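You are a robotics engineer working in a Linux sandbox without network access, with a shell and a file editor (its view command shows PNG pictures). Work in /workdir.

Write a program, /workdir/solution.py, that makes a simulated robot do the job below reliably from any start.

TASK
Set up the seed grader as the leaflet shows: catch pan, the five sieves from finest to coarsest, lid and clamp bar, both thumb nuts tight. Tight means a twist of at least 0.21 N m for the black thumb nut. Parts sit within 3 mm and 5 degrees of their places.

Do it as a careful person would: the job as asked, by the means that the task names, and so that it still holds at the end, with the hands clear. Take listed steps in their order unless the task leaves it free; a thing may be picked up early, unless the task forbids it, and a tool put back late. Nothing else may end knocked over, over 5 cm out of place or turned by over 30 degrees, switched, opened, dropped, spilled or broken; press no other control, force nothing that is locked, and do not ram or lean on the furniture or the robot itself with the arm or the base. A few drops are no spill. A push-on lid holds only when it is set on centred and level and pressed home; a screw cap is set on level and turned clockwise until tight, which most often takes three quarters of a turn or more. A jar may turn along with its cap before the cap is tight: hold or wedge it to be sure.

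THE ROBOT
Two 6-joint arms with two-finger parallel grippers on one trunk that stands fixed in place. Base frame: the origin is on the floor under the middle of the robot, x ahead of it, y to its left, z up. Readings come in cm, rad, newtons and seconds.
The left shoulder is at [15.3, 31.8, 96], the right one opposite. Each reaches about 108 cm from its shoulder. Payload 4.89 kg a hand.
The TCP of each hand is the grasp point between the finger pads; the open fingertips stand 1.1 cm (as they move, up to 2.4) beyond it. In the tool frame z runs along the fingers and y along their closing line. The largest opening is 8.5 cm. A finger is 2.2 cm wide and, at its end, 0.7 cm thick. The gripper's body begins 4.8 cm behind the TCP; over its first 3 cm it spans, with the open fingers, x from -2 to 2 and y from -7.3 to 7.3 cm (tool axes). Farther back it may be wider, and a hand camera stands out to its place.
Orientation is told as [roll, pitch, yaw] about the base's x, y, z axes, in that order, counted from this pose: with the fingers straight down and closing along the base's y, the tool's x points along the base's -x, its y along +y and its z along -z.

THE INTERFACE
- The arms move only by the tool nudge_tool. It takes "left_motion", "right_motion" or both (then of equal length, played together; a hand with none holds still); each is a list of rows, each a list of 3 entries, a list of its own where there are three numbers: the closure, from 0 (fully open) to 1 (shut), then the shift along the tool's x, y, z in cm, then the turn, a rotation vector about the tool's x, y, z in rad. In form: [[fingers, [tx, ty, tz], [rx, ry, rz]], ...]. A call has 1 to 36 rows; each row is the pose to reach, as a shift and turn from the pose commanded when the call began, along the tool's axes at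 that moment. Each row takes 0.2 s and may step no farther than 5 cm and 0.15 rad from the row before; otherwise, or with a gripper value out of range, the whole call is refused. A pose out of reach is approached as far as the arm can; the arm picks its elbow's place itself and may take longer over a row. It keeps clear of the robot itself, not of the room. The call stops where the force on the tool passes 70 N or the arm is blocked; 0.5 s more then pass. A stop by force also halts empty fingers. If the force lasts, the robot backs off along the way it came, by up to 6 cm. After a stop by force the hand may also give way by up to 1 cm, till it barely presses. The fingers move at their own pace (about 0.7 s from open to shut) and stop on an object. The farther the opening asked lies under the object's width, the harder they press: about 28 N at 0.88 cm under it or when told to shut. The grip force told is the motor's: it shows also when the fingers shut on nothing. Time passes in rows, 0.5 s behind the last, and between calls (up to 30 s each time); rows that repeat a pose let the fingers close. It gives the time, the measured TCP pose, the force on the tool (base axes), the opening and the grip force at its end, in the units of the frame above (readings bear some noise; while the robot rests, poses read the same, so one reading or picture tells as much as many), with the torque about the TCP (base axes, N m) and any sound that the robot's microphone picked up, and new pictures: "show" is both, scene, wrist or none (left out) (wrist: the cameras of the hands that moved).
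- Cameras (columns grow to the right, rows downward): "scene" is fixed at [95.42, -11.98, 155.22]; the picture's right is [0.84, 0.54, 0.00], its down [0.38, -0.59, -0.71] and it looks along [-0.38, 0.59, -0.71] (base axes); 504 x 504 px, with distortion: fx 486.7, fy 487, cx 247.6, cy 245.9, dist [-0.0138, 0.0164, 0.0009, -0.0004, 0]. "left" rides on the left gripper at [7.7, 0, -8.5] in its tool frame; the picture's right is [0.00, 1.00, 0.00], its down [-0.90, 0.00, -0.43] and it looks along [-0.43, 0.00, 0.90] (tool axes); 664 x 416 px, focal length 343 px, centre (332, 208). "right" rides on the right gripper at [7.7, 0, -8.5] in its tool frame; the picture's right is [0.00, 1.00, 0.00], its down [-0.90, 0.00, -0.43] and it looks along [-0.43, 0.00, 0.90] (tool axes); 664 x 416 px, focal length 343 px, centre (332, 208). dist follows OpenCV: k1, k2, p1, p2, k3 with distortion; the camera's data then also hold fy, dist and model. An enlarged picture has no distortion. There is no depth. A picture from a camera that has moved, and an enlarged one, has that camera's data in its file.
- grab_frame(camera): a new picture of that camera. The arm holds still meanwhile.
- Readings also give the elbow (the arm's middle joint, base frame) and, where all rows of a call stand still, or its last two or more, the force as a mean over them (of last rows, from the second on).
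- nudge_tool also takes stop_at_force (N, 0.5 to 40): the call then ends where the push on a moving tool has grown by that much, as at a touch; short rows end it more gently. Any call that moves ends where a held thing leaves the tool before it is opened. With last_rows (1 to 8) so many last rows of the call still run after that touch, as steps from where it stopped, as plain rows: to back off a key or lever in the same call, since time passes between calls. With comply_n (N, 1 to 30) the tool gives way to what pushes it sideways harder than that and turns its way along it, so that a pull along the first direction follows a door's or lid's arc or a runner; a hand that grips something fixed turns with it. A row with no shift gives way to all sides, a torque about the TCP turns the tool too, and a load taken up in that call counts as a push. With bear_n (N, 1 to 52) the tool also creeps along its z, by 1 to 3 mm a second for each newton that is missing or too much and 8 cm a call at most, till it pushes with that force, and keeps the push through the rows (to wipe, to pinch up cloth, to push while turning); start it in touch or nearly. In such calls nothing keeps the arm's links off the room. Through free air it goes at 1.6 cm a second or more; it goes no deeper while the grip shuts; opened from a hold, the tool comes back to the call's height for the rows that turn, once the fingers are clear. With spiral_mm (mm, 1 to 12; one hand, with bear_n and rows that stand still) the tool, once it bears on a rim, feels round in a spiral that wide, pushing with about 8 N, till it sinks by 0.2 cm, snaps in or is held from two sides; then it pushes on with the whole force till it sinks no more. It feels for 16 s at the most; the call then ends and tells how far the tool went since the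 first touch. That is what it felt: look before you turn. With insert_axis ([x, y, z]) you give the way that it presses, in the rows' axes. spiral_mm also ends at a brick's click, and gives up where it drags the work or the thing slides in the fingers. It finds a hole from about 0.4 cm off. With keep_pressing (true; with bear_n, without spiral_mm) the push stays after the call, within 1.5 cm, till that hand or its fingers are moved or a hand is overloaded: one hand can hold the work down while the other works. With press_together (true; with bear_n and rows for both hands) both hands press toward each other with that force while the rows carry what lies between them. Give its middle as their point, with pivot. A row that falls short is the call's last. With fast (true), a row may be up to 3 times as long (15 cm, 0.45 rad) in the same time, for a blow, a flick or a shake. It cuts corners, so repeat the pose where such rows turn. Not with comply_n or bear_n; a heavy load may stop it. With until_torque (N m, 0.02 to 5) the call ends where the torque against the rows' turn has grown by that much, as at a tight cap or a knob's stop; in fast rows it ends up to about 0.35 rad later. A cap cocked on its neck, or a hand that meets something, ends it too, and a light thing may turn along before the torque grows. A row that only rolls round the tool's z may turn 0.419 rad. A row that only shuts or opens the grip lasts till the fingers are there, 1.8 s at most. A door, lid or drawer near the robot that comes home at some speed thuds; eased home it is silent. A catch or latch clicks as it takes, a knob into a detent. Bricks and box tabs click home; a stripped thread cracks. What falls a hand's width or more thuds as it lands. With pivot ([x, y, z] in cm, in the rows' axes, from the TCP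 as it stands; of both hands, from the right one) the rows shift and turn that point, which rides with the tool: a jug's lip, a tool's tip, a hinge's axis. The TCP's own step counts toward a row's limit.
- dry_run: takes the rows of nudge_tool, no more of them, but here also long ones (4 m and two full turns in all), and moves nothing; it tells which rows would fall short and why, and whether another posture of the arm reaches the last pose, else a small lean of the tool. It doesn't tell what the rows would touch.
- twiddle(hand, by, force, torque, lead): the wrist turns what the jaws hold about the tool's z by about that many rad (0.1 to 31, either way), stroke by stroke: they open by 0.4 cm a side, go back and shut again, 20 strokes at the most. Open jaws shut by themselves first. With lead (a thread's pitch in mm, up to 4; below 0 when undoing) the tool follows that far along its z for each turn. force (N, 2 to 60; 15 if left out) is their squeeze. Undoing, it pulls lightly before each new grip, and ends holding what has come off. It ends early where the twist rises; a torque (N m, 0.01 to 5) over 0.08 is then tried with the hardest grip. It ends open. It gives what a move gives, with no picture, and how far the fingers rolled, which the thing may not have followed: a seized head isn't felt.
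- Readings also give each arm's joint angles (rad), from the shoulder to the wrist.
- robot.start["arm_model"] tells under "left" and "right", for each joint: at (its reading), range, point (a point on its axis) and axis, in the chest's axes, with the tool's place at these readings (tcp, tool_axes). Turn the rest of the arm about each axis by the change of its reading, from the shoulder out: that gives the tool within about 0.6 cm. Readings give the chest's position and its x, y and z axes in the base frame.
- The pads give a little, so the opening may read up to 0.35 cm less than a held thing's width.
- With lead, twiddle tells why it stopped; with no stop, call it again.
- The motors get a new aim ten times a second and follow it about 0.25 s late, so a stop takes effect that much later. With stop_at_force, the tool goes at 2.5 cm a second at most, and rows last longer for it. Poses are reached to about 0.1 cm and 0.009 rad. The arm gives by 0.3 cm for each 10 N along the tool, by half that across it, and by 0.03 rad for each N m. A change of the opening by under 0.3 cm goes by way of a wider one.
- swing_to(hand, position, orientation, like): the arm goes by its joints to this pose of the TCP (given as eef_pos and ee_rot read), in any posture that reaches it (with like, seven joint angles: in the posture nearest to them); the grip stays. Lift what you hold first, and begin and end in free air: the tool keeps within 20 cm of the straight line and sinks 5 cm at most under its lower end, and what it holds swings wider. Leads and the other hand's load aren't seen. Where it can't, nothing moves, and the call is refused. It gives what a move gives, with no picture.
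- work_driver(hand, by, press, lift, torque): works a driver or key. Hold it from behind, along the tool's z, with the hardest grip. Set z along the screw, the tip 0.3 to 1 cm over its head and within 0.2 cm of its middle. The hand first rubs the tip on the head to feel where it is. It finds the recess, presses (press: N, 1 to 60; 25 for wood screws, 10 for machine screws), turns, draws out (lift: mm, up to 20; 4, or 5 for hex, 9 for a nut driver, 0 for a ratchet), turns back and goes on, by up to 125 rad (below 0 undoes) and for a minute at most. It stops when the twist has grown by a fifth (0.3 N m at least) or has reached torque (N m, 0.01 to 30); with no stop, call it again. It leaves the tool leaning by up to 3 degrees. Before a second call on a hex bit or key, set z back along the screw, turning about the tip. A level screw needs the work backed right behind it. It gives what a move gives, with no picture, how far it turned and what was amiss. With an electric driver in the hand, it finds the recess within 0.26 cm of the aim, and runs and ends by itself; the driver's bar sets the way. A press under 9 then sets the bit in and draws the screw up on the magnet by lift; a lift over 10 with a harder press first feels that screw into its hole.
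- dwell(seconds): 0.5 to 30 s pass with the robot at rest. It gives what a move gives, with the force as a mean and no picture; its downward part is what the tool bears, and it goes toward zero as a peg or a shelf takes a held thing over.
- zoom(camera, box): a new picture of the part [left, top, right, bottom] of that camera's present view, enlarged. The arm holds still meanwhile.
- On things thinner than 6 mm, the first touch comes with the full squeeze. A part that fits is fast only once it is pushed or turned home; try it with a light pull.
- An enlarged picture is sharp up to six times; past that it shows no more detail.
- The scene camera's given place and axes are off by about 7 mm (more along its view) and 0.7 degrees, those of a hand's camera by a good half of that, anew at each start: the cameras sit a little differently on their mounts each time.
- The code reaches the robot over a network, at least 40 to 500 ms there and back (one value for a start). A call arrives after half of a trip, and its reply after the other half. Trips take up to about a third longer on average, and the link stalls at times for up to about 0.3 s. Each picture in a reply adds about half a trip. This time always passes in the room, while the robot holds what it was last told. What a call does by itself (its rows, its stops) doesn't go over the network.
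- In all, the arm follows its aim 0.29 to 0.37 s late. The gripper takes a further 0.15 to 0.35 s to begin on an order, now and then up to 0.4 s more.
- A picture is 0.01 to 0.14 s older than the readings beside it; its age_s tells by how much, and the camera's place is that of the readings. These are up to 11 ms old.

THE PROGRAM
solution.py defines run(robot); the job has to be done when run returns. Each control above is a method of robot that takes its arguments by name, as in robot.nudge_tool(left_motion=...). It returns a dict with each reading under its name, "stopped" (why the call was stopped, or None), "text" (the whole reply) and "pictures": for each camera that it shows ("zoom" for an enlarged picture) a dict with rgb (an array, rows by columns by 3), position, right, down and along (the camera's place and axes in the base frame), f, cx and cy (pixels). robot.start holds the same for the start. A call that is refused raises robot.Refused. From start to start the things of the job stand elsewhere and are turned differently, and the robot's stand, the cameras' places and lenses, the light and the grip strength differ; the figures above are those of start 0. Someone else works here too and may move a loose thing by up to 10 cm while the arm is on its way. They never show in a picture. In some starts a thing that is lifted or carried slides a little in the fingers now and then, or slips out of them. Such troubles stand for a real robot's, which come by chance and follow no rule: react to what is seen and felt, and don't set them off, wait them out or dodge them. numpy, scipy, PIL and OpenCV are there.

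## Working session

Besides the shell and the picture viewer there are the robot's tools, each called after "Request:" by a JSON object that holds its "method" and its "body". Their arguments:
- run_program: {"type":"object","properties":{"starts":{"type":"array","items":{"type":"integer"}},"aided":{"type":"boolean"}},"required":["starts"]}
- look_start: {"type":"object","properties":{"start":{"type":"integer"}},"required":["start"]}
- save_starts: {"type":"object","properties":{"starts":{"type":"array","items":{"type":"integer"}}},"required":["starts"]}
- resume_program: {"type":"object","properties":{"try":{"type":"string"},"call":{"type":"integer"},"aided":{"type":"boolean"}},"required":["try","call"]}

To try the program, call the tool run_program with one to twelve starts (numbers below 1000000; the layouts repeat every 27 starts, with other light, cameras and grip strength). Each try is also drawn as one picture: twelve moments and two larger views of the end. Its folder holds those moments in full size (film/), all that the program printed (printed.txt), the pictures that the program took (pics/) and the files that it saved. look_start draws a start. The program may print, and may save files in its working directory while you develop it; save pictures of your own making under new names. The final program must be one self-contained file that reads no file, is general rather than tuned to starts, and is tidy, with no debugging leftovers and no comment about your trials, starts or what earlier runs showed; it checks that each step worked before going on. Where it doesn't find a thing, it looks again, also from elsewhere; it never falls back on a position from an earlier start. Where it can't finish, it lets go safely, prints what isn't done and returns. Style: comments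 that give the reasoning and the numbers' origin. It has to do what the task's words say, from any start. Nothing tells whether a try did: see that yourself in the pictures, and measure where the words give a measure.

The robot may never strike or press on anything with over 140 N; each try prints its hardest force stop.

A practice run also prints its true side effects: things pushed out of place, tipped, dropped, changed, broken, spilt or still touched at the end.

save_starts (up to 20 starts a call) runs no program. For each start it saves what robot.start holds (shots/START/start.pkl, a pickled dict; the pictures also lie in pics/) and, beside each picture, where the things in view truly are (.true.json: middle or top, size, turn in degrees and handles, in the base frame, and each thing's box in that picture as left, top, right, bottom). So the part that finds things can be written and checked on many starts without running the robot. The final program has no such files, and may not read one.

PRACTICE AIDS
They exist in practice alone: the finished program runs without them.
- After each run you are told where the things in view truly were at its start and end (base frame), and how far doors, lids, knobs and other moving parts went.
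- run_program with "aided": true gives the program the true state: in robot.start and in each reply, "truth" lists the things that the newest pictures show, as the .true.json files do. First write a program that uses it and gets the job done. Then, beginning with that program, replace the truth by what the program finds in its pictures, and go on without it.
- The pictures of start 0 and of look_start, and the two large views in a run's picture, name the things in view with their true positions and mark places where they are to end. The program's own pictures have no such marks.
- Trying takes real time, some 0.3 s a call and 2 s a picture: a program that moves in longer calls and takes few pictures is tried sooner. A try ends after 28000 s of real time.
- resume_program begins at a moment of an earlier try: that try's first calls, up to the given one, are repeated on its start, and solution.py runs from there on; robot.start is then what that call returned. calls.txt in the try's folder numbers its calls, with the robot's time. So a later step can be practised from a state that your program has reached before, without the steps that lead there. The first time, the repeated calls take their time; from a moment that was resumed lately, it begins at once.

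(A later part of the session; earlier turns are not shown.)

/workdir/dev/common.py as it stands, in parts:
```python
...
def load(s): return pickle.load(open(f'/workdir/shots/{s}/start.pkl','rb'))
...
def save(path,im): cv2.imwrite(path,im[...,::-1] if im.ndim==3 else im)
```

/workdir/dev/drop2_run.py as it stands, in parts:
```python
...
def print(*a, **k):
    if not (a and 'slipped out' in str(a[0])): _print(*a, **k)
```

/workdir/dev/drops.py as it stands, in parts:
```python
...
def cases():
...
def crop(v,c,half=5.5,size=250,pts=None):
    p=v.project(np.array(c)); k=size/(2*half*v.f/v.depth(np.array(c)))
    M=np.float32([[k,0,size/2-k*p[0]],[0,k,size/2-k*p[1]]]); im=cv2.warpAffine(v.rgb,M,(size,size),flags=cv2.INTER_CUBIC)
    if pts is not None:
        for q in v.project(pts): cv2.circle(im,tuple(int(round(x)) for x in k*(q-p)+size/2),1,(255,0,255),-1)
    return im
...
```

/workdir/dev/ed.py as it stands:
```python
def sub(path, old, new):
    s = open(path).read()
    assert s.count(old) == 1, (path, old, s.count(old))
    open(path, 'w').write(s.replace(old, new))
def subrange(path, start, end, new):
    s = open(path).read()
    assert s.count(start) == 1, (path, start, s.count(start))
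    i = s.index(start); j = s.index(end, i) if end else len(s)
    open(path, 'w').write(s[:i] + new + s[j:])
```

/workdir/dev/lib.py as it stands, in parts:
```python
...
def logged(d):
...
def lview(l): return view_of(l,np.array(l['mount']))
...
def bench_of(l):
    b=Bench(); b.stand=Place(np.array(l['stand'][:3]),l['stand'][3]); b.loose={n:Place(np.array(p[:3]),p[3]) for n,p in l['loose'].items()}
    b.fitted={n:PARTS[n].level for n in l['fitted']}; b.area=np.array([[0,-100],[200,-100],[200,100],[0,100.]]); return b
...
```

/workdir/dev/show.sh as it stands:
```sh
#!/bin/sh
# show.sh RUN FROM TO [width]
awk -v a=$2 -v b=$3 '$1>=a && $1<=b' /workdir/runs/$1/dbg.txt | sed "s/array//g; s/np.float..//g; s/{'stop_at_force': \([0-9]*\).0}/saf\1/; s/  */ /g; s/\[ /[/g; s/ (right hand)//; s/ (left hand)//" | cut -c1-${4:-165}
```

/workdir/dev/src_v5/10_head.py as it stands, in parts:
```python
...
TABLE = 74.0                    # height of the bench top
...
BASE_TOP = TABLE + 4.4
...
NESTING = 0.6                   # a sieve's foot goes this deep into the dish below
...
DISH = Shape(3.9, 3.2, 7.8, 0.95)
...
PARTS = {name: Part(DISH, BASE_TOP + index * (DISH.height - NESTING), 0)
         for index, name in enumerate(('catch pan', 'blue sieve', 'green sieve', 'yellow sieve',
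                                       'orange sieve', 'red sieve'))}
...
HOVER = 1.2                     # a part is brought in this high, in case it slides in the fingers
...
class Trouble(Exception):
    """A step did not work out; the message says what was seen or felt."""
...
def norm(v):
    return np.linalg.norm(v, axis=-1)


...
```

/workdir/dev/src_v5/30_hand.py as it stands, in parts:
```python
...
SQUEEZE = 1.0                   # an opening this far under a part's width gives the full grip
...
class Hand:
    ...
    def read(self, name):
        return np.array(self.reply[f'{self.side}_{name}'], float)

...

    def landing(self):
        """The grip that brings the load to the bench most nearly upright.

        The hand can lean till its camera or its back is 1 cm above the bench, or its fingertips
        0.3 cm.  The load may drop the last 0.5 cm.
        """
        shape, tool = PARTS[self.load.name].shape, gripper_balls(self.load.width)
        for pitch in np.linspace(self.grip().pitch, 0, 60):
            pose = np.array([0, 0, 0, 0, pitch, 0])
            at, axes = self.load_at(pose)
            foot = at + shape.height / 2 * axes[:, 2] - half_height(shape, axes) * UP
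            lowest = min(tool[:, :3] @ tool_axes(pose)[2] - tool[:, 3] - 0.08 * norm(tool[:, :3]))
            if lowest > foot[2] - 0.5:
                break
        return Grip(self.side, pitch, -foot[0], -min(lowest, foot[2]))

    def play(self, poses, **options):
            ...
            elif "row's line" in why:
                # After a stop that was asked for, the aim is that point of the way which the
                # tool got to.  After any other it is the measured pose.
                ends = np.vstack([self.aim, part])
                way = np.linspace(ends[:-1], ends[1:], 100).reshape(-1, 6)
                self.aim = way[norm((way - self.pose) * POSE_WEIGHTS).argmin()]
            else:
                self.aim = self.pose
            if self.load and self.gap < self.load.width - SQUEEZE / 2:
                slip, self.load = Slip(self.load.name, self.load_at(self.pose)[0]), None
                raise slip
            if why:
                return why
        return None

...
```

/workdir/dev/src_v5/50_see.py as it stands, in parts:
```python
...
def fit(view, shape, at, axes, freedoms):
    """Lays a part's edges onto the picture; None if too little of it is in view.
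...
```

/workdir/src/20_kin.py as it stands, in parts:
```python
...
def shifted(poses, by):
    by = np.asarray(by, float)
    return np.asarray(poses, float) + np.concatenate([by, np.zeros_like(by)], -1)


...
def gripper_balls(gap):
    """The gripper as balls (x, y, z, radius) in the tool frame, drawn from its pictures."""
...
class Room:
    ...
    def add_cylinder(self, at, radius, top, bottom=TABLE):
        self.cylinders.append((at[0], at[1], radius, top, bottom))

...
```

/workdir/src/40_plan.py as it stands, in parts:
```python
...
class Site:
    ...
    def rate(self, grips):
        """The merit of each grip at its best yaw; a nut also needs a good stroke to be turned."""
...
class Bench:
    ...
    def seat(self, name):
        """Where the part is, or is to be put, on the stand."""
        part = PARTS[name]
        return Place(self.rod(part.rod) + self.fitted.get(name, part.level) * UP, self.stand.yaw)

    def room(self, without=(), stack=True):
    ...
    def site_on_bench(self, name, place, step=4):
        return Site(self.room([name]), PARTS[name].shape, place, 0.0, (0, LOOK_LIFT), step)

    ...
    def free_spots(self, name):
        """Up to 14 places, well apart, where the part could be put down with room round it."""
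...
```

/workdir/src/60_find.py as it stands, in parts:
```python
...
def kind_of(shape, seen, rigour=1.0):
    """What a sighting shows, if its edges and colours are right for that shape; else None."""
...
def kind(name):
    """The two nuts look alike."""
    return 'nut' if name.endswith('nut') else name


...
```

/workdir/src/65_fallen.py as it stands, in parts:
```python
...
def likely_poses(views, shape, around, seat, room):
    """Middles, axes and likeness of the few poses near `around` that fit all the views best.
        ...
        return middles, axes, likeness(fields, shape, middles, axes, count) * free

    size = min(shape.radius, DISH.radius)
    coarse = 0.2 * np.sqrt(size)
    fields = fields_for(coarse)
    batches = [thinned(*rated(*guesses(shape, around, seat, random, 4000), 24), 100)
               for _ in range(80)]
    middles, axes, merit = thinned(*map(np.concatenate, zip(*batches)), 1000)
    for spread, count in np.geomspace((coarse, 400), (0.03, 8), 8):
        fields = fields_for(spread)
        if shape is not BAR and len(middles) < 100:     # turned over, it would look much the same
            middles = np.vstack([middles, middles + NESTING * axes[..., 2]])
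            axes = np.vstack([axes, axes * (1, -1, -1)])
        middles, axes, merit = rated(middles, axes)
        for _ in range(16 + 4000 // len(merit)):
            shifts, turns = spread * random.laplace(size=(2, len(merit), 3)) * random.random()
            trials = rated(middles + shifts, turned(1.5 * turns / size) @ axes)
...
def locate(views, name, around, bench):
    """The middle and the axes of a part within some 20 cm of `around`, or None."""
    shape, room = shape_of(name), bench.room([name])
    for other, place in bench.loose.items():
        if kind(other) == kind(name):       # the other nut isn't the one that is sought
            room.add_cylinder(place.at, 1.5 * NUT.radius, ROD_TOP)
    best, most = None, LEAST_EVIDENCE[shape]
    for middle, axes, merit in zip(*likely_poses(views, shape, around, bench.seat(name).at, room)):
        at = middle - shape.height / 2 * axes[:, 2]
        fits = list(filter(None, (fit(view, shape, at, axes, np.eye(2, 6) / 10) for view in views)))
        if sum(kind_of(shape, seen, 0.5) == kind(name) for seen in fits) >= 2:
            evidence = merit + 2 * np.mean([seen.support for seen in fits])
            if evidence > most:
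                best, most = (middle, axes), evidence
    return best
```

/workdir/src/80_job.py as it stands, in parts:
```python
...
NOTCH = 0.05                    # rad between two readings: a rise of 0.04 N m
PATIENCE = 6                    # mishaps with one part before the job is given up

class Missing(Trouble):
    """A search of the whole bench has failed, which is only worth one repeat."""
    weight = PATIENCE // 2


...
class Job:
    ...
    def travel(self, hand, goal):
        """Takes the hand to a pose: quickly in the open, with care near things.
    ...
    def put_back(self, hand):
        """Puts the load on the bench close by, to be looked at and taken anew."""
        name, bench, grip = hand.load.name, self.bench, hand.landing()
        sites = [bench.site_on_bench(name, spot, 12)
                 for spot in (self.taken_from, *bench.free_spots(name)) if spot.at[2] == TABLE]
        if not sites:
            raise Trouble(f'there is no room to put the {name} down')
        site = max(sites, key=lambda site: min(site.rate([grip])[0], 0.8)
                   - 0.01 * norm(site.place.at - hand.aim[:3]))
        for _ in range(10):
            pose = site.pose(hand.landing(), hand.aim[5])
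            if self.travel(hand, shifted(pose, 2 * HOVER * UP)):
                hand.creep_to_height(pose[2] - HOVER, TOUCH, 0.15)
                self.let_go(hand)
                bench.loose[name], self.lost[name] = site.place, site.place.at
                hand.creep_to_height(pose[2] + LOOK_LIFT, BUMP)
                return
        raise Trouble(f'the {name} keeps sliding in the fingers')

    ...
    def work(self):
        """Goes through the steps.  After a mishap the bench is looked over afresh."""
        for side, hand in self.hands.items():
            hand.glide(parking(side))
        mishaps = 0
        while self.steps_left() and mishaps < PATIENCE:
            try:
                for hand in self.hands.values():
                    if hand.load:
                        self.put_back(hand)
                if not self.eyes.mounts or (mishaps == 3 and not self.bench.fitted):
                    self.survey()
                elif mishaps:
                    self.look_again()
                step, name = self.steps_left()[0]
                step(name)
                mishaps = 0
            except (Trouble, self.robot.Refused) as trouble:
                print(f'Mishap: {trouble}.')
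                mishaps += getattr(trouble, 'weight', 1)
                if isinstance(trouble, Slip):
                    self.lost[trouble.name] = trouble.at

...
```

Request:
{"method": "run_program", "body": {"starts": [31,33,34,36,37,38,39,40], "aided": true}}

```text
start 31: the program ran to its end; ended at 1768 s after 635 calls; force stops 0; side effects: none; picture: runs/035_start31/film.png
truly, at the start (base frame, cm): seed grader stand middle [82.5, -13.2, 86.6], turned -176.0 degrees; catch pan middle [78.0, 1.4, 75.6], turned -87.0 degrees; blue sieve middle [90.1, -33.2, 75.6], turned -53.0 degrees; green sieve middle [86.5, 11.6, 75.6], turned -175.0 degrees; yellow sieve middle [93.4, -48.8, 75.6], turned 177.0 degrees; orange sieve middle [89.4, 0.7, 75.6], turned -81.0 degrees; red sieve middle [66.9, -24.6, 75.6], turned 110.0 degrees; white sieve lid middle [66.3, 9.1, 75.2], turned -30.0 degrees; clamp bar middle [74.7, -52.4, 74.6], turned 144.0 degrees; black thumb nut middle [73.6, -38.1, 74.9], turned -119.0 degrees; black thumb nut middle [78.8, -23.0, 74.9], turned -82.0 degrees
truly, at the end (base frame, cm): seed grader stand middle [82.4, -13.2, 86.6], turned -176.0 degrees; catch pan middle [82.4, -13.1, 80.0], turned -87.0 degrees; blue sieve middle [82.3, -13.1, 82.6], turned -60.0 degrees; green sieve middle [82.3, -13.2, 85.2], turned 180.0 degrees; yellow sieve middle [82.4, -13.2, 87.8], turned 177.0 degrees; orange sieve middle [82.4, -13.2, 90.4], turned -81.0 degrees; red sieve middle [82.4, -13.2, 93.0], turned 106.0 degrees; white sieve lid middle [82.5, -13.2, 95.2], turned -24.0 degrees; clamp bar middle [82.4, -13.2, 97.2], turned -177.0 degrees; black thumb nut middle [76.3, -13.6, 98.7], turned -148.0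 degrees; black thumb nut middle [88.6, -12.8, 98.7], turned -172.0 degrees; black end cap middle [67.5, 46.5, 74.9], turned -90.0 degrees
The grader is set up and both nuts are tight.
stock 10 [ 82.43 -13.14] 3.6 cat:l-8 blu:r0 ! <14/14> <1/0> blu:r0 gre:l0* ! <3/0> gre:r0 yel:r0 ora:l-10* ora:r-2 ! <2/0> ora:r-2 red:r0 ! <0/0> red:r0 lid:r0 ! <2/0> lid:r0 cla:r0 fir:r-8 sec:r0 T97.79/8 T97.80/10 | fitted 10 cpu 167 MB 316

start 33: the program ran to its end; ended at 2180 s after 765 calls; force stops 0; side effects: sieve nut on the floor; picture: runs/035_start33/film.png
truly, at the start (base frame, cm): seed grader stand middle [88.6, -9.3, 86.6], turned -95.0 degrees; catch pan middle [79.4, 11.2, 75.6], turned -87.0 degrees; blue sieve middle [95.7, -33.3, 75.6], turned -163.0 degrees; green sieve middle [73.4, 25.3, 75.6], turned -88.0 degrees; yellow sieve middle [77.1, -26.0, 75.6], turned 106.0 degrees; orange sieve middle [93.2, 8.9, 75.6], turned -100.0 degrees; red sieve middle [81.3, -37.8, 75.6], turned -162.0 degrees; white sieve lid middle [67.5, 10.8, 75.2], turned -120.0 degrees; clamp bar middle [68.5, -2.2, 74.6], turned 140.0 degrees; black thumb nut middle [76.9, -15.6, 74.9], turned -3.0 degrees; black thumb nut middle [63.1, -26.0, 74.9], turned 33.0 degrees
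truly, at the end (base frame, cm): seed grader stand middle [88.6, -9.3, 86.6], turned -95.0 degrees; catch pan middle [88.6, -9.3, 80.0], turned -80.0 degrees; blue sieve middle [88.6, -9.2, 82.6], turned -167.0 degrees; green sieve middle [88.6, -9.2, 85.2], turned -87.0 degrees; yellow sieve middle [88.7, -9.2, 87.8], turned 128.0 degrees; orange sieve middle [88.7, -9.3, 90.4], turned -96.0 degrees; red sieve middle [88.6, -9.2, 93.0], turned -160.0 degrees; white sieve lid middle [88.6, -9.1, 95.2], turned -117.0 degrees; clamp bar middle [88.6, -9.3, 97.2], turned 85.0 degrees; black thumb nut middle [71.9, -16.1, 0.9], turned -52.0 degrees; black thumb nut middle [63.1, -26.0, 74.9], turned 33.0 degrees
Mishap: the lid has slid too far in the fingers.
Mishap: the first nut is nowhere to be seen.
Mishap: the first nut is nowhere to be seen.
Not done: the first nut is not in place.
Not done: the second nut is not in place.
Not done: the first nut is not tight.
Not done: the second nut is not tight.
stock 10 [88.7  -9.29] 84.6 cat:r0 ! <2/7> <2/0> cat:r0 blu:r0 gre:l0* gre:r0 ! <1/0> gre:r0 yel:r-2 ! <22/19> <1/0> yel:r-2 ora:l-10* ! <2/0> ora:l-8* ora:r-4 red:r-6 ! <3/0> red:r-8 lid:r-8 ! <2/0> lid:r-8 slid0.83 ! <1/0> lid:r-8 cla:r25 (35) fir:r20 ! . . . . . . . . . . . . ! . . . . . . . . . . . . ! | fitted 8 cpu 430 MB 291

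start 34: the program ran to its end; ended at 345 s after 107 calls; force stops 0; side effects: none; picture: runs/035_start34/film.png
truly, at the start (base frame, cm): seed grader stand middle [87.2, -7.1, 86.6], turned -85.0 degrees; catch pan middle [81.6, 10.1, 75.6], turned 77.0 degrees; blue sieve middle [94.2, -24.6, 75.6], turned -64.0 degrees; green sieve middle [94.4, 22.2, 75.6], turned 35.0 degrees; yellow sieve middle [75.4, -29.8, 75.6], turned -55.0 degrees; orange sieve middle [77.6, 26.1, 75.6], turned -5.0 degrees; red sieve middle [65.6, -17.5, 75.6], turned 103.0 degrees; white sieve lid middle [62.4, -0.6, 75.2], turned 42.0 degrees; clamp bar middle [74.6, -10.1, 74.6], turned -81.0 degrees; black thumb nut middle [97.4, -2.9, 74.9], turned -172.0 degrees; black thumb nut middle [82.1, -20.8, 74.9], turned 112.0 degrees; grey cage middle [77.5, 38.5, 76.1], turned -90.0 degrees; grey cage middle [84.0, 38.5, 76.1], turned -90.0 degrees
truly, at the end (base frame, cm): seed grader stand middle [87.2, -7.1, 86.6], turned -85.0 degrees; catch pan middle [95.8, -5.0, 77.5], turned 70.0 degrees; blue sieve middle [94.2, -24.6, 75.6], turned -64.0 degrees; green sieve middle [94.4, 22.2, 75.6], turned 35.0 degrees; yellow sieve middle [75.4, -29.8, 75.6], turned -55.0 degrees; orange sieve middle [77.6, 26.1, 75.6], turned -5.0 degrees; red sieve middle [65.6, -17.5, 75.6], turned 103.0 degrees; white sieve lid middle [62.4, -0.6, 75.2], turned 42.0 degrees; clamp bar middle [74.6, -10.1, 74.6], turned -81.0 degrees; black thumb nut middle [103.0, -0.2, 74.9], turned -92.0 degrees; black thumb nut middle [82.1, -20.8, 74.9], turned 112.0 degrees; leaflet middle [115.4, -0.2, 87.3], turned -100.0 degrees
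Mishap: the left hand has no room at [94.3  7.2 74. ].
Mishap: the left hand has no room at [94.3  7.2 74. ].
Mishap: the left hand has no room at [94.3  7.2 74. ].
Mishap: the left hand has no room at [94.3  7.2 74. ].
Mishap: the left hand has no room at [94.3  7.2 74. ].
Mishap: the left hand has no room at [94.3  7.2 74. ].
Not done: the catch pan is not in place.
Not done: the blue sieve is not in place.
Not done: the green sieve is not in place.
Not done: the yellow sieve is not in place.
Not done: the orange sieve is not in place.
Not done: the red sieve is not in place.
Not done: the lid is not in place.
Not done: the clamp bar is not in place.
Not done: the first nut is not in place.
Not done: the second nut is not in place.
Not done: the first nut is not tight.
Not done: the second nut is not tight.
stock 10 [87.21 -7.12] 94.7 cat:l0* slid0.58 (4) cat:r0 ! <48/48> ! ! ! ! ! ! | fitted 0 cpu 82 MB 319

start 36: the program ran to its end; ended at 1939 s after 723 calls; force stops 0; side effects: none; picture: runs/035_start36/film.png
truly, at the start (base frame, cm): seed grader stand middle [83.9, -5.4, 86.6], turned -92.0 degrees; catch pan middle [82.4, 9.9, 75.6], turned -102.0 degrees; blue sieve middle [87.0, -23.0, 75.6], turned -21.0 degrees; green sieve middle [95.5, 27.8, 75.6], turned 55.0 degrees; yellow sieve middle [83.8, -44.0, 75.6], turned -11.0 degrees; orange sieve middle [94.1, 9.7, 75.6], turned -107.0 degrees; red sieve middle [72.0, -39.2, 75.6], turned -5.0 degrees; white sieve lid middle [75.3, 25.1, 75.2], turned -50.0 degrees; clamp bar middle [68.4, -15.2, 74.6], turned -15.0 degrees; black thumb nut middle [75.2, -30.3, 74.9], turned -157.0 degrees; black thumb nut middle [63.7, 1.0, 74.9], turned -94.0 degrees; grey cage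 middle [77.5, 38.5, 76.1], turned -90.0 degrees; grey cage middle [84.0, 38.5, 76.1], turned -90.0 degrees
truly, at the end (base frame, cm): seed grader stand middle [83.9, -5.4, 86.6], turned -92.0 degrees; catch pan middle [83.9, -5.5, 80.0], turned -42.0 degrees; blue sieve middle [83.9, -5.5, 82.6], turned -26.0 degrees; green sieve middle [83.9, -5.5, 85.2], turned 56.0 degrees; yellow sieve middle [84.0, -5.4, 87.8], turned -14.0 degrees; orange sieve middle [83.9, -5.5, 90.4], turned -145.0 degrees; red sieve middle [83.9, -5.5, 93.0], turned 10.0 degrees; white sieve lid middle [83.9, -5.4, 95.2], turned -49.0 degrees; clamp bar middle [83.9, -5.5, 97.2], turned 88.0 degrees; black thumb nut middle [83.8, -11.6, 98.7], turned -133.0 degrees; black thumb nut middle [84.1, 0.8, 98.7], turned -122.0 degrees
The grader is set up and both nuts are tight.
stock 10 [83.85 -5.49] 88.3 cat:l0 ! <1/0> cat:r0 blu:r0 ! <1/0> blu:r0 gre:l-4* ! <1/0> gre:l-4* gre:r0 yel:r0 ! <1/0> yel:r0 ora:l-8 red:r0 ! <3/0> red:r0 lid:l-14 ! <1/0> lid:l-14 cla:r-10 (10) fir:l-10 sec:r0 ! <177/180> ! <176/180> slid0.45 <91/90> slid0.25 <13/0> sec:r0 T97.79/4 T97.80/4 | fitted 10 cpu 211 MB 309

start 37: the program ran to its end; ended at 2369 s after 859 calls; force stops 0; side effects: none; picture: runs/035_start37/film.png
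truly, at the start (base frame, cm): seed grader stand middle [88.6, -4.7, 86.6], turned -86.0 degrees; catch pan middle [63.1, -12.5, 75.6], turned 43.0 degrees; blue sieve middle [74.5, -38.3, 75.6], turned -86.0 degrees; green sieve middle [75.0, 26.4, 75.6], turned -145.0 degrees; yellow sieve middle [88.3, -36.6, 75.6], turned 111.0 degrees; orange sieve middle [95.4, 17.3, 75.6], turned 173.0 degrees; red sieve middle [86.7, -24.5, 75.6], turned 26.0 degrees; white sieve lid middle [82.5, 12.9, 75.2], turned 116.0 degrees; clamp bar middle [76.1, -6.6, 74.6], turned -69.0 degrees; black thumb nut middle [69.1, -26.9, 74.9], turned 35.0 degrees; black thumb nut middle [76.9, -22.9, 74.9], turned -128.0 degrees
truly, at the end (base frame, cm): seed grader stand middle [88.6, -4.7, 86.6], turned -86.0 degrees; catch pan middle [88.6, -4.6, 80.0], turned 28.0 degrees; blue sieve middle [88.6, -4.7, 82.6], turned -85.0 degrees; green sieve middle [88.6, -4.7, 85.2], turned -128.0 degrees; yellow sieve middle [88.6, -4.6, 87.8], turned 112.0 degrees; orange sieve middle [88.6, -4.7, 90.4], turned 179.0 degrees; red sieve middle [88.6, -4.7, 93.0], turned 29.0 degrees; white sieve lid middle [88.6, -4.7, 95.2], turned 116.0 degrees; clamp bar middle [88.5, -4.6, 97.2], turned -86.0 degrees; black thumb nut middle [89.0, -10.9, 98.7], turned -138.0 degrees; black thumb nut middle [88.2, 1.5, 98.7], turned -160.0 degrees
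Mishap: the fingers did not get round the blue sieve.
Mishap: the left arm was stopped in row 1 (left hand): the held thing left the tool; the commanded pose is now the measured one.
The grader is set up and both nuts are tight.
stock 10 [88.55 -4.63] 93.6 cat:r0 ! <1/0> cat:r0 ! <16/15> slid0.30 <1/0> cat:r0 blu:r0 ! <1/0> blu:r0 ! <7/11> <0/0> blu:r0 gre:l0* ! <1/0> gre:l0* ! ! <2/0> gre:l0* gre:r-2 yel:r-4 ora:l-8* ! <1/0> ora:r-10 red:r-10 lid:r-12 cla:r45 ! <0/0> cla:r45 fir:l-16 (5) sec:r-10 ! <172/180> slid0.70 <1/0> sec:r-10 slid0.37 (26) T97.79/4 T97.80/12 | fitted 10 cpu 244 MB 437

start 38: the program ran to its end; ended at 2332 s after 837 calls; force stops 0; side effects: none; picture: runs/035_start38/film.png
truly, at the start (base frame, cm): seed grader stand middle [87.0, -6.5, 86.6], turned -68.0 degrees; catch pan middle [81.6, 9.5, 75.6], turned -92.0 degrees; blue sieve middle [84.3, -28.1, 75.6], turned -69.0 degrees; green sieve middle [79.1, 25.8, 75.6], turned 115.0 degrees; yellow sieve middle [69.4, -23.2, 75.6], turned -4.0 degrees; orange sieve middle [93.3, 12.0, 75.6], turned -106.0 degrees; red sieve middle [96.9, -46.4, 75.6], turned -9.0 degrees; white sieve lid middle [91.6, 23.0, 75.2], turned 88.0 degrees; clamp bar middle [67.8, -0.5, 74.6], turned 146.0 degrees; black thumb nut middle [71.8, -11.6, 74.9], turned -149.0 degrees; black thumb nut middle [73.3, -32.7, 74.9], turned -11.0 degrees
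truly, at the end (base frame, cm): seed grader stand middle [87.0, -6.5, 86.6], turned -68.0 degrees; catch pan middle [87.0, -6.6, 80.0], turned 130.0 degrees; blue sieve middle [87.0, -6.7, 82.6], turned -68.0 degrees; green sieve middle [87.0, -6.6, 85.2], turned 118.0 degrees; yellow sieve middle [87.1, -6.5, 87.8], turned -4.0 degrees; orange sieve middle [87.2, -6.5, 90.4], turned -131.0 degrees; red sieve middle [87.1, -6.5, 93.0], turned -30.0 degrees; white sieve lid middle [87.1, -6.5, 95.2], turned 87.0 degrees; clamp bar middle [87.1, -6.6, 97.2], turned 111.0 degrees; black thumb nut middle [84.7, -0.8, 98.7], turned 179.0 degrees; black thumb nut middle [89.3, -12.3, 98.7], turned -42.0 degrees
Mishap: the catch pan is nowhere to be seen.
The grader is set up and both nuts are tight.
stock 10 [87.11 -6.53] 111.7 cat:l0* cat:r0 ! . . . . . . . . . . . . . . . ! <62/61> <2/0> cat:r0 (5) blu:r0 gre:l0* gre:r0 ! <1/0> gre:r0 yel:r-2 ora:l-8* ora:r-4 ! <0/0> ora:r-4 ora:r-4 red:r-6 lid:l25 cla:l-30 (8) fir:r-12 sec:r-10 ! <93/90> slid0.14 <4/0> sec:r-10 T97.79/7 T97.80/8 | fitted 10 cpu 371 MB 432

start 39: the program ran to its end; ended at 1694 s after 610 calls; force stops 0; side effects: none; picture: runs/035_start39/film.png
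truly, at the start (base frame, cm): seed grader stand middle [67.9, 59.7, 86.6], turned 113.0 degrees; catch pan middle [47.1, 65.8, 75.6], turned -14.0 degrees; blue sieve middle [67.0, 38.0, 75.6], turned 75.0 degrees; green sieve middle [37.1, 78.8, 75.6], turned -130.0 degrees; yellow sieve middle [79.0, 44.7, 75.6], turned 109.0 degrees; orange sieve middle [46.5, 86.5, 75.6], turned 27.0 degrees; red sieve middle [75.7, 27.7, 75.6], turned 179.0 degrees; white sieve lid middle [29.7, 69.9, 75.2], turned -109.0 degrees; clamp bar middle [51.2, 47.9, 74.6], turned 95.0 degrees; black thumb nut middle [89.5, 55.6, 74.9], turned -161.0 degrees; black thumb nut middle [58.5, 32.9, 74.9], turned 171.0 degrees; orange nozzle middle [15.8, 91.0, 76.8], turned -45.0 degrees; grey cage middle [24.0, 85.6, 76.1], turned -45.0 degrees; grey cage middle [28.6, 90.2, 76.1], turned -45.0 degrees; orange nozzle middle [12.7, 94.0, 76.8], turned -45.0 degrees; orange nozzle middle [9.7, 97.1, 76.8], turned -45.0 degrees
truly, at the end (base frame, cm): seed grader stand middle [67.8, 59.7, 86.6], turned 113.0 degrees; catch pan middle [67.9, 59.7, 80.0], turned -13.0 degrees; blue sieve middle [67.9, 59.7, 82.6], turned 82.0 degrees; green sieve middle [67.9, 59.7, 85.2], turned -131.0 degrees; yellow sieve middle [67.9, 59.6, 87.8], turned 108.0 degrees; orange sieve middle [67.9, 59.6, 90.4], turned 22.0 degrees; red sieve middle [67.8, 59.7, 93.0], turned -180.0 degrees; white sieve lid middle [67.9, 59.7, 95.2], turned -123.0 degrees; clamp bar middle [67.8, 59.8, 97.2], turned 113.0 degrees; black thumb nut middle [65.5, 65.4, 98.7], turned 173.0 degrees; black thumb nut middle [70.2, 54.0, 98.7], turned 136.0 degrees
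The grader is set up and both nuts are tight.
stock 10 [67.92 59.71] 112.7 cat:l0 ! <2/0> cat:l0 blu:l0 ! <3/0> blu:l0 gre:l0 yel:l-12* yel:l0 ! <2/0> yel:l0 ora:l0 ! <1/0> ora:l0 red:l0 lid:l2 ! <1/0> lid:l0 cla:l0 fir:l10 ! <2/0> fir:l10 sec:l0 ! <4/0> sec:l0 T97.80/4 T97.80/9 | fitted 10 cpu 160 MB 326

start 40: the program ran to its end; ended at 1908 s after 684 calls; force stops 0; side effects: none; picture: runs/035_start40/film.png
truly, at the start (base frame, cm): seed grader stand middle [91.5, -12.8, 86.6], turned -84.0 degrees; catch pan middle [87.4, 3.6, 75.6], turned -84.0 degrees; blue sieve middle [76.5, -27.0, 75.6], turned 41.0 degrees; green sieve middle [93.4, 16.1, 75.6], turned -173.0 degrees; yellow sieve middle [92.9, -32.4, 75.6], turned -139.0 degrees; orange sieve middle [101.5, 4.1, 75.6], turned -74.0 degrees; red sieve middle [79.7, -39.7, 75.6], turned -113.0 degrees; white sieve lid middle [76.1, 19.5, 75.2], turned -64.0 degrees; clamp bar middle [78.9, -11.9, 74.6], turned -100.0 degrees; black thumb nut middle [67.1, -3.0, 74.9], turned 75.0 degrees; black thumb nut middle [79.3, -0.7, 74.9], turned -88.0 degrees; grey cage middle [82.5, 33.5, 76.1], turned -90.0 degrees
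truly, at the end (base frame, cm): seed grader stand middle [91.4, -12.8, 86.6], turned -83.0 degrees; catch pan middle [91.3, -12.8, 80.0], turned -114.0 degrees; blue sieve middle [91.4, -12.8, 82.6], turned 42.0 degrees; green sieve middle [91.4, -12.8, 85.2], turned -163.0 degrees; yellow sieve middle [91.4, -12.9, 87.8], turned -139.0 degrees; orange sieve middle [91.5, -12.8, 90.4], turned -128.0 degrees; red sieve middle [91.4, -12.9, 93.0], turned -138.0 degrees; white sieve lid middle [91.4, -12.9, 95.2], turned -50.0 degrees; clamp bar middle [91.4, -12.7, 97.2], turned -83.0 degrees; black thumb nut middle [92.2, -18.9, 98.7], turned 49.0 degrees; black thumb nut middle [90.7, -6.6, 98.7], turned -117.0 degrees
The grader is set up and both nuts are tight.
stock 10 [ 91.39 -12.87] 96.3 cat:l-2* cat:r0 slid0.39 blu:r0 gre:l-4* ! <3/0> gre:l0* ! <2/0> gre:l0* gre:r-2 yel:r-4 ora:l45* ora:r-8 red:r-10 ! <2/0> red:r-10 slid0.54 lid:r-12 ! <2/0> lid:r-12 cla:r50 (19) fir:r20 sec:r-12 T97.78/4 T97.79/4 | fitted 10 cpu 147 MB 296
```

```bash
cd /workdir; grep -c DROP runs/035*/dbg.txt | tr '\n' ' '; grep "DROP.*nut" runs/035_start33/dbg.txt; echo; dev/show.sh 035_start34 60 107 150 | grep -v "notice\|g 8.5. $" | sed 's/ stopped in.*/ STOP/; s/ T \[[^]]*\]//; s/ t [0-9.]* / /' | uniq | tail -24; grep -B3 -A4 "left the tool" runs/035_start37/dbg.txt | cut -c1-170 | tr -s ' '; grep "DROP cat\|LOCATE cat" runs/035_start38/dbg.txt | tr -s ' ' | cut -c1-110
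```

```text
runs/035_start31/dbg.txt:5 runs/035_start33/dbg.txt:7 runs/035_start34/dbg.txt:1 runs/035_start36/dbg.txt:7 runs/035_start37/dbg.txt:6 runs/035_start38/dbg.txt:4 runs/035_start39/dbg.txt:7 runs/035_start40/dbg.txt:3 573 DROP first nut [ 74.88 -14.51  85.97  -0.     0.31  -2.15]

77 r 21 [88.24 -7.58 90.75 0. -0.05 0.92] e [-0.02 -0.02 -0.05] F [0. 0.3 0.3] g 8.29 saf7 ['heard: thud']
77 TROUBLE the catch pan slipped out of the fingers
78 r 4 [88.31 -7.72 93.38 -0. -0.05 1.18] e [-0. -0.01 -0.01] F [0.3 0. -0.2] g 8.29 
79 r 7 [78.3 -5.97 89.43 0. -0.2 1.23] e [0.07 0.03 -0.03] F [-0.6 0.4 0. ] g 8.29 
80 r 30 [43.93 -42.02 111.95 -0. 0. -0. ] e [-0.07 -0.02 -0.05] F [0.2 0.2 0.2] g 8.29 
85 r 30 [84.73 -8.04 104.22 0. -0.09 0.17] e [0.01 0.03 0.02] F [0.2 0.5 0.3] g 8.29 
87 r 26 [80.86 -14.27 104.24 0. 0.26 -1.57] e [0.02 -0.04 0.04] F [0.5 -0.2 0.2] g 8.29 
88 r 6 [88.33 -11.37 104.31 0. 0.26 -1.57] e [-0.01 0.08 0.11] F [-0.4 -0.9 0. ] g 8.29 
90 r 19 [81.53 -11.97 97.38 0.01 0.15 -0.2 ] e [0.04 0.01 -0.01] F [-0.1 0. 0.9] g 8.29 
91 r 33 [77.37 -6.46 104.15 0. 0.34 2.27] e [-0.01 0.02 -0.05] F [1.2 0.6 0.3] g 8.29 
92 r 6 [84.56 -2.93 104.16 0. 0.34 2.27] e [0.02 -0.02 -0.04] F [-0.6 -0.7 -0.4] g 8.29 
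93 LOCATE catch pan [88.34 -7.43 74. ] [95.72 -4.91 77.53] 48 true ([95.7, -4.9, 77.6], 48)
93 RIGHT left [95.8 -4.93 78.24 0. 0.61 3.34]
94 r 32 [44. -42.04 111.91 0. 0. 0. ] e [0. -0.04 -0.09] F [-0.9 -0.6 -0.4] g 8.29 
97 l 25 [95.38 -4.9 87.08 0. 0.65 -2.95] e [-0.02 -0.06 -0.04] F [-0.3 -0.5 -0.2] g 8.53 saf7 
98 l 6 [95.78 -4.88 84.83 0.01 0.61 -2.94] e [-0.02 0.05 0.02] F [-0.3 -0.8 0.1] g 8.53 saf7 
99 l 4 [95.84 -4.97 83.53 0.01 0.61 -2.94] e [0.05 -0.06 0.02] F [-0.2 0.1 0.6] g 8.53 saf4 
100 l 5 [95.78 -4.92 81.79 0.01 0.61 -2.94] e [-0.01 -0. -0.07] F [-0.3 0.9 -0.5] g 8.53 saf4 
101 l 9 [95.78 -4.88 78.25 0.01 0.61 -2.94] e [-0.02 0.05 0.01] F [0. -0.5 -0.1] g 8.53 saf4 
102 l 1 [95.79 -4.9 78.3 -0. 0.61 -2.95] e [-0. 0.01 0.05] F [0.3 -0.7 1.4] g 7.95 
103 l 17 [95.83 -4.97 84.82 -0. 0.61 -2.95] e [0.03 -0.04 0.01] F [-0.5 0. -0.7] g 7.9 saf7 
103 TROUBLE the left hand has no room at [94.3 7.2 74. ]
104 l 28 [95.86 -4.96 78.4 -0. 0.61 -2.95] e [0.04 -0.01 -0. ] F [0. 0.3 -0.7] g 7.9 saf4 STOP
107 l 84 [95.64 -4.77 91.95 0. 0.61 -2.95] e [0. 0. 0.] F [0.2 0.4 0.5] g 8.53 saf7 ['left hand out of reach, approached as
45 r t 192.0 1 [ 63.12 -12.4 76.4 -0. 0. 0.79] e [0.03 0.03 0.04] F [0.3 0.7 1.3] T [-0.01 -0.01 -0.04] g 7.8 
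46 TAKE catch pan True (array([-0.02, 0.07, -0.01]), np.float64(0.59))
47 TROUBLE the catch pan slipped out of the fingers
47 r t 195.9 17 [ 63.09 -12.43 80.4 0. 0. 0.79] e [0. 0. 0.] F [-0.6 -0.1 -0.2] T [0.02 0.05 0.01] g 6.79 {'stop_at_force': 7.0} stopped in row 13 (right 
48 r t 202.1 26 [ 43.93 -42.02 112.04 0. -0. -0. ] e [-0.07 -0.02 0.04] F [ 0.5 -0.2 -0.1] T [0.01 0.02 0.01] g 6.84 
52 notice {'yellow sieve': array([ 88.33, -36.51]), 'red sieve': array([ 86.77, -24.53]), 'catch pan': array([ 85.41, -20.64])}
52 notice {'green sieve': array([75.01, 26.46]), 'orange sieve': array([95.41, 17.43]), 'lid': array([82.55, 12.96]), 'clamp bar': array([76.1 , -6.51])}
52 notice {'blue sieve': array([ 74.51, -38.28]), 'yellow sieve': array([ 88.38, -36.54]), 'red sieve': array([ 86.77, -24.49]), 'clamp bar': array([76.09, -6.51]), 'firs
--
270 TAKE green sieve True (array([-0.09, 0.06, -0.05]), np.float64(0.65))
271 TROUBLE the green sieve slipped out of the fingers
271 l t 812.5 17 [74.82 25.81 82.78 0. 0. -2.59] e [ 0.01 0.03 -0.05] F [ 0.3 -0.5 0.2] T [-0.04 -0.01 -0.01] g 6.82 {'stop_at_force': 7.0} 
272 l t 813.5 32 [74.82 25.81 82.76 0. 0. -2.59] e [0. 0. 0.] F [0.2 0.5 0.2] T [ 0.03 -0.01 -0.01] g 6.82 stopped in row 1 (left hand): the held thing left th
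272 TROUBLE the left arm was stopped in row 1 (left hand): the held thing left the tool; the commanded pose is now the measured one
273 l t 820.9 32 [ 44.01 41.97 112.05 0. 0. -0. ] e [ 0.01 -0.03 0.05] F [-0.1 -0.4 0.2] T [ 0. 0. -0.01] g 6.82 
277 notice {'yellow sieve': array([ 88.34, -36.52]), 'red sieve': array([ 86.8 , -24.53])}
277 notice {'orange sieve': array([95.41, 17.42]), 'lid': array([82.55, 12.96]), 'clamp bar': array([76.09, -6.51]), 'green sieve': array([74.85, 25.8 ])}
277 notice {'yellow sieve': array([ 88.38, -36.54]), 'red sieve': array([ 86.8 , -24.54]), 'clamp bar': array([76.09, -6.5 ]), 'first nut': array([ 77.18, -22.07]), 'seco
70 DROP catch pan [81.01 -7.52 97.87 0. -0.71 -0.47]
83 LOCATE catch pan [84.27 -8.91 74. ] None None true ([80.0, -10.1, 77.9], 61)
96 LOCATE catch pan [109.11 -6.53 74. ] None None true ([80.0, -10.1, 77.9], 61)
107 LOCATE catch pan [102.67 9.02 74. ] None None true ([80.0, -10.1, 77.9], 61)
117 LOCATE catch pan [87.11 15.47 74. ] None None true ([80.0, -10.1, 77.9], 61)
123 LOCATE catch pan [71.56 9.02 74. ] None None true ([80.0, -10.1, 77.9], 61)
129 LOCATE catch pan [ 83.58 -24.08 74. ] None None true ([80.0, -10.1, 77.9], 61)
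135 LOCATE catch pan [65.11 -6.53 74. ] None None true ([80.0, -10.1, 77.9], 61)
141 LOCATE catch pan [ 71.56 -22.09 74. ] None None true ([80.0, -10.1, 77.9], 61)
147 LOCATE catch pan [ 87.11 -28.53 74. ] None None true ([80.0, -10.1, 77.9], 61)
156 LOCATE catch pan [102.67 -22.09 74. ] None None true ([80.0, -10.1, 77.9], 61)
164 LOCATE catch pan [87.11 35.47 74. ] None None true ([80.0, -10.1, 77.9], 61)
170 LOCATE catch pan [66.11 29.84 74. ] None None true ([80.0, -10.1, 77.9], 61)
178 LOCATE catch pan [ 66.11 -42.9 74. ] None None true ([80.0, -10.1, 77.9], 61)
184 LOCATE catch pan [ 87.11 -48.53 74. ] None None true ([80.0, -10.1, 77.9], 61)
193 LOCATE catch pan [108.11 -42.9 74. ] None None true ([80.0, -10.1, 77.9], 61)
206 LOCATE catch pan [84.27 -8.91 74. ] [ 80.07 -10.1 77.9 ] 62 true ([80.0, -10.1, 77.9], 61)
230 LOCATE catch pan [ 77.85 -17.41 74. ] [ 77.88 -17.5 75.58] 2 true ([77.8, -17.4, 75.6], 0)
```

```bash
cd /workdir && cat > /tmp/a.py <<'E'
exec(open('/workdir/dev/drops.py').read().split("if __name__")[0])
L=logged('/workdir/runs/035_start38'); ims=[]
for n in (83,206):
    ls=[l for l in L if l['n']<=n][-3:]; V=[lview(l) for l in ls]; b=bench_of(ls[-1]); c=np.array([80.0,-10.1,77.9])
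    ims+=[crop(v,c,6,210) for v in V]
    for m,ax,me in zip(*likely_poses(V,DISH,np.array([84.27,-8.91,74]),b.seat('catch pan').at,b.room(['catch pan']))):
        fits=list(filter(None,(fit(v,DISH,m-1.6*ax[:,2],ax,np.eye(2,6)/10) for v in V)))
        print(n,m,round(np.degrees(np.arccos(ax[2,2]))),'%.2f'%me,[(round(float(s.support),2),kind_of(DISH,s,.5)) for s in fits])
save('/tmp/a.png',np.hstack(ims))
E
python3 /tmp/a.py
```

```text
83 [86.9  -6.67 79.1 ] 16 0.64 [(0.5, 'catch pan'), (0.43, 'catch pan'), (0.43, 'catch pan')]
83 [86.8  -6.58 79.23] 168 0.62 [(0.49, 'catch pan'), (0.4, 'catch pan'), (0.43, 'catch pan')]
83 [87.61 -6.75 79.1 ] 34 0.61 [(0.4, 'catch pan'), (0.41, 'catch pan'), (0.31, 'catch pan')]
83 [86.81 -7.   79.1 ] 25 0.61 [(0.35, 'catch pan'), (0.38, 'catch pan'), (0.36, 'catch pan')]
83 [87.54 -6.27 79.18] 31 0.60 [(0.35, 'catch pan'), (0.37, 'catch pan'), (0.36, 'catch pan')]
83 [ 80.05 -10.12  77.85] 61 0.59 [(0.56, 'catch pan'), (0.7, 'catch pan'), (0.64, 'catch pan')]
83 [87.13 -7.05 79.1 ] 26 0.59 [(0.38, 'catch pan'), (0.37, 'catch pan'), (0.32, 'catch pan')]
83 [86.86 -6.84 79.64] 155 0.58 [(0.4, 'catch pan'), (0.27, 'catch pan'), (0.39, 'catch pan')]
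206 [86.89 -6.71 79.11] 24 0.64 [(0.46, 'catch pan'), (0.33, 'catch pan'), (0.42, 'catch pan')]
206 [86.8  -6.58 79.48] 165 0.62 [(0.49, 'catch pan'), (0.37, 'catch pan'), (0.37, 'catch pan')]
206 [87.   -6.77 79.31] 32 0.61 [(0.47, 'catch pan'), (0.31, 'catch pan'), (0.33, 'catch pan')]
206 [87.03 -7.08 79.1 ] 25 0.60 [(0.39, 'catch pan'), (0.38, 'catch pan'), (0.35, 'catch pan')]
206 [87.03 -6.78 79.15] 27 0.60 [(0.44, 'catch pan'), (0.3, 'catch pan'), (0.33, 'catch pan')]
206 [86.91 -6.99 79.11] 33 0.60 [(0.4, 'catch pan'), (0.38, 'catch pan'), (0.3, 'catch pan')]
206 [86.72 -6.8  79.74] 153 0.58 [(0.5, 'catch pan'), (0.32, 'catch pan'), (0.36, 'catch pan')]
206 [86.85 -6.77 79.17] 155 0.58 [(0.33, 'catch pan'), (0.42, 'catch pan'), (0.34, 'catch pan')]
```

View /tmp/a.png

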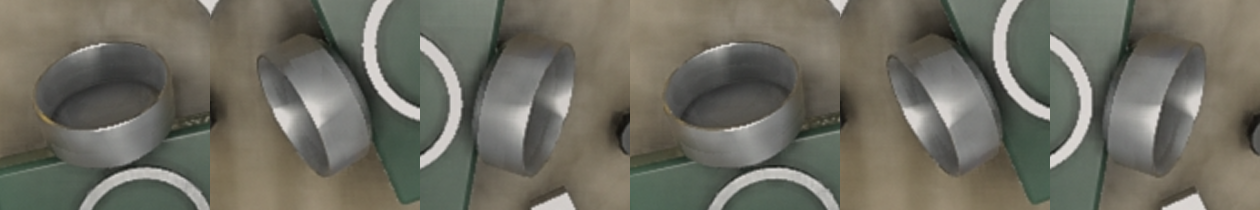

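```bash
cd /workdir && cat > /tmp/e.py <<'E'
exec(open('dev/ed.py').read())
F='src/65_fallen.py'
sub(F,'(0.03, 8), 8)','(0.03, 14), 8)')
sub(F,'''    for other, place in bench.loose.items():
        if kind(other) == kind(name):       # the other nut isn't the one that is sought
''','''    # The stand's ring could pass for the pan, and one nut for the other.
    room.add_cylinder(bench.stand.at, DISH.radius, BASE_TOP + NESTING)
    for other, place in bench.loose.items():
        if kind(other) == kind(name):
''')
F='src/30_hand.py'
subrange(F,'    def landing(self):','            pose = np.array([0, 0, 0, 0, pitch, 0])','''    def landing(self, most):
        """The grip that brings the load to the bench most nearly upright.

        The hand can lean by `most`, or till its camera or its back is 1 cm above the bench, or its
        fingertips 0.3 cm.  The load may drop the last 0.5 cm.
        """
        shape, tool = PARTS[self.load.name].shape, gripper_balls(self.load.width)
        for pitch in np.linspace(np.clip(self.grip().pitch, -most, most), 0, 60):
''')
sub(F,'''            if self.load and self.gap < self.load.width - SQUEEZE / 2:
''','''            if self.load and (self.gap < self.load.width - SQUEEZE / 2
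                              or 'left the tool' in (why or '')):
''')
F='src/80_job.py'
subrange(F,"        name, bench, grip = hand.load.name, self.bench, hand.landing()","            if self.travel(hand, shifted(pose, 2 * HOVER",'''        name, bench = hand.load.name, self.bench
        sites = [bench.site_on_bench(name, spot, 12)
                 for spot in (self.taken_from, *bench.free_spots(name)) if spot.at[2] == TABLE]
        for most in (1.3, 1.05, 0.85, 0.65, 0.45):      # the more it leans, the lower the arm comes
            grip = hand.landing(most)
            merit = {site: min(site.rate([grip])[0], 0.8) for site in sites}
            if max(merit.values(), default=0) > 0:
                break
        else:
            raise Trouble(f'there is no room to put the {name} down')
        site = max(sites, key=lambda site: merit[site] - 0.01 * norm(site.place.at - hand.aim[:3]))
        for _ in range(10):
            pose = site.pose(hand.landing(most), hand.aim[5])
''')
sub(F,"PATIENCE = 6                    #","PATIENCE = 10                   #")
sub(F,'''    """A search of the whole bench has failed, which is only worth one repeat."""
    weight = PATIENCE // 2
''','''    """A search of the whole bench has failed; that counts as several mishaps."""
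''')
sub(F,"mishaps += getattr(trouble, 'weight', 1)","mishaps += 4 if isinstance(trouble, Missing) else 1")
E
python3 /tmp/e.py; cat dev/tf.sh; (timeout 560 dev/tf.sh 2>&1 | cut -c1-120 | tail -40)
```

```text
python3 dev/t_fall.py h=0 m=2 "$@" > /tmp/o1 2>&1 & python3 dev/t_fall.py h=1 m=2 "$@" > /tmp/o2 2>&1; wait; cat /tmp/o1 /tmp/o2 | sed 's/np.float..//g' | sort -k2,2 -k1,1
timeout: failed to run command ‘dev/tf.sh’: Permission denied
```

```bash
cd /workdir && (timeout 570 sh dev/tf.sh 2>&1 | tr -s ' ' | cut -c1-110 | tail -40)
```

```text
15:fir BAD 14.72 0 6 top -5.34
1:fir BAD 9.52 180 11 
1:sec BAD 9.66 180 9 
8:red BAD 0.72 23 24 
22:cla NONE 90 75.3
8:fir NONE 0 74.9
8:gre NONE 13 83.5
0:blu ok 0.11 180 175 
0:cla ok 0.12 16 14 
0:fir ok 0.13 133 139 
0:lid ok 0.17 0 1 top 0.17
0:ora ok 0.12 0 1 top 0.17
0:sec ok 0.17 0 4 top 0.08
0:yel ok 0.13 44 45 
12:cat ok 0.01 46 46 
12:lid ok 0.19 168 167 
12:yel ok 0.12 171 170 
15:blu ok 0.20 0 2 top -0.02
15:cla ok 0.11 0 1 top -0.01
15:sec ok 0.11 90 88 
1:blu ok 0.30 0 5 top 0.08
1:cat ok 0.11 53 54 
22:cat ok 0.18 48 48 
22:fir ok 0.06 180 176 
22:gre ok 0.22 48 48 
22:lid ok 0.13 0 1 top 0.14
22:ora ok 0.13 180 177 
22:sec ok 0.16 180 177 
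3:blu ok 0.14 0 0 top -0.10
3:fir ok 0.14 90 91 
3:red ok 0.02 15 16 
3:yel ok 0.09 0 1 top 0.02
5:cla ok 0.13 0 6 top 0.22
5:gre ok 0.15 0 3 top 0.10
5:yel ok 0.10 15 13 
8:blu ok 0.13 87 87 
8:cla ok 0.10 0 0 top 0.09
```

```bash
cd /workdir && cat dev/t_fall.py; cat > /tmp/a.py <<'E'
exec(open('/workdir/dev/drops.py').read().split("if __name__")[0])
for x in cases():
    if x['id'] in ('15:fir','1:fir','1:sec','8:fir'):
        l=x['L'][-1]; print(x['id'],x['truth']['centre'],{(tuple(t['centre']),t['tilt']) for l in x['L'] for t in l['truth'] if 'nut' in t['name']},{n:np.round(p[:2],1) for n,p in l['loose'].items() if 'nut' in n},l['fitted'][-2:])
E
python3 /tmp/a.py
```

```text
exec(open('/workdir/dev/drops.py').read().split("if __name__")[0])
exec(open('/workdir/dev/leaf2.py').read().split("if __name")[0].split('\n',1)[1])
PAR=dict(c=1,s0=0.2,n=80,k=20)
ids=[a for a in sys.argv[1:] if ':' in a]; PAR.update({a.split('=')[0]:eval(a.split('=')[1]) for a in sys.argv[1:] if '=' in a})
rows=[]
C=cases()
for x in C[PAR.get('h',0)::PAR.get('m',1)]:
    if ids and x['id'] not in ids: continue
    L=x['L']; L=[L[0],L[1],L[-1]] if len(L)>3 else L
    V=[lview(l) for l in L]; b=bench_of(L[0]); sh=shp(x['name']); T=x['truth']; c=np.array(T['centre'])
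    if sh is BAR: T['tilt']=min(T['tilt'],180-T['tilt'])
    if norm((c-x['at'])[:2])>22: continue
    others=[]
    for l in L:
        for t in l['truth']:
            if norm(np.array(t['centre'])-c)>0.3 and any(k in t['name'] for k in('sieve','pan','clamp bar','thumb nut')) and t not in others: others.append(t)
    b.loose={}; b.fitted={}; room=b.room(); room.add_box(*find_leaflet(survey_views(x['d'])[1]))
    for t in others:
        if 'bar' not in t['name']: room.add_cylinder(t['centre'],1.6 if 'nut' in t['name'] else 3.9,t['foot_top_z'][1],t['foot_top_z'][0])
    for v in V:
        for t in others if PAR.get('hide') else []:
            n='lid' if 'lid' in t['name'] else 'first nut' if 'nut' in t['name'] else t['name']; s=shp(n)
            if 5<t['tilt']<175 and s is not BAR: v.hide([balls(t['centre'],s.radius)])
            else: v.hide([part_balls(s,np.array(t['centre'])-s.height/2*UP,turned(np.radians(t['yaw'])*UP))])
    seat=b.stand.at*(1,1,0)+UP*(BASE_TOP+2.6*len(x['fitted'])); b.seat=lambda n: Place(seat,0); b.room=lambda w: room
    t0=time.time(); r=locate(V,x['name'],np.append(x['at'][:2],TABLE),b)
    if r is None: print(x['id'],'NONE',T['tilt'],c[2]); continue
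    tl=np.degrees(np.arccos(r[1][2,2].clip(-1,1)))
    print(x['id'],'ok' if norm(r[0]-c)<0.6 and abs(tl-T['tilt'])<15 else 'BAD','%.2f'%norm(r[0]-c),T['tilt'],round(tl),'top %.2f'%(r[0][2]+half_height(sh,r[1])-c[2]-sh.height/2) if T['tilt']==0 else '',flush=True)
1:fir [81.4, 1.4, 79.9] {((67.3, -18.5, 74.9), 0), ((81.4, 1.4, 79.9), 180)} {'second nut': array([ 67.3, -18.5])} []
1:sec [81.4, 1.4, 79.9] {((79.9, 7.1, 74.9), 0), ((81.4, 1.4, 79.9), 180)} {} []
15:fir [65.8, 57.4, 80.0] {((65.8, 57.4, 80.0), 0), ((85.5, 22.6, 74.9), 0)} {'second nut': array([85.5, 22.7])} ['catch pan']
8:fir [70.2, 5.7, 74.9] {((-13.1, 32.9, 1.6), 90), ((70.2, 5.7, 74.9), 0), ((-10.4, 31.8, 1.6), 90)} {'second nut': array([70.2,  5.7])} ['catch pan']
```

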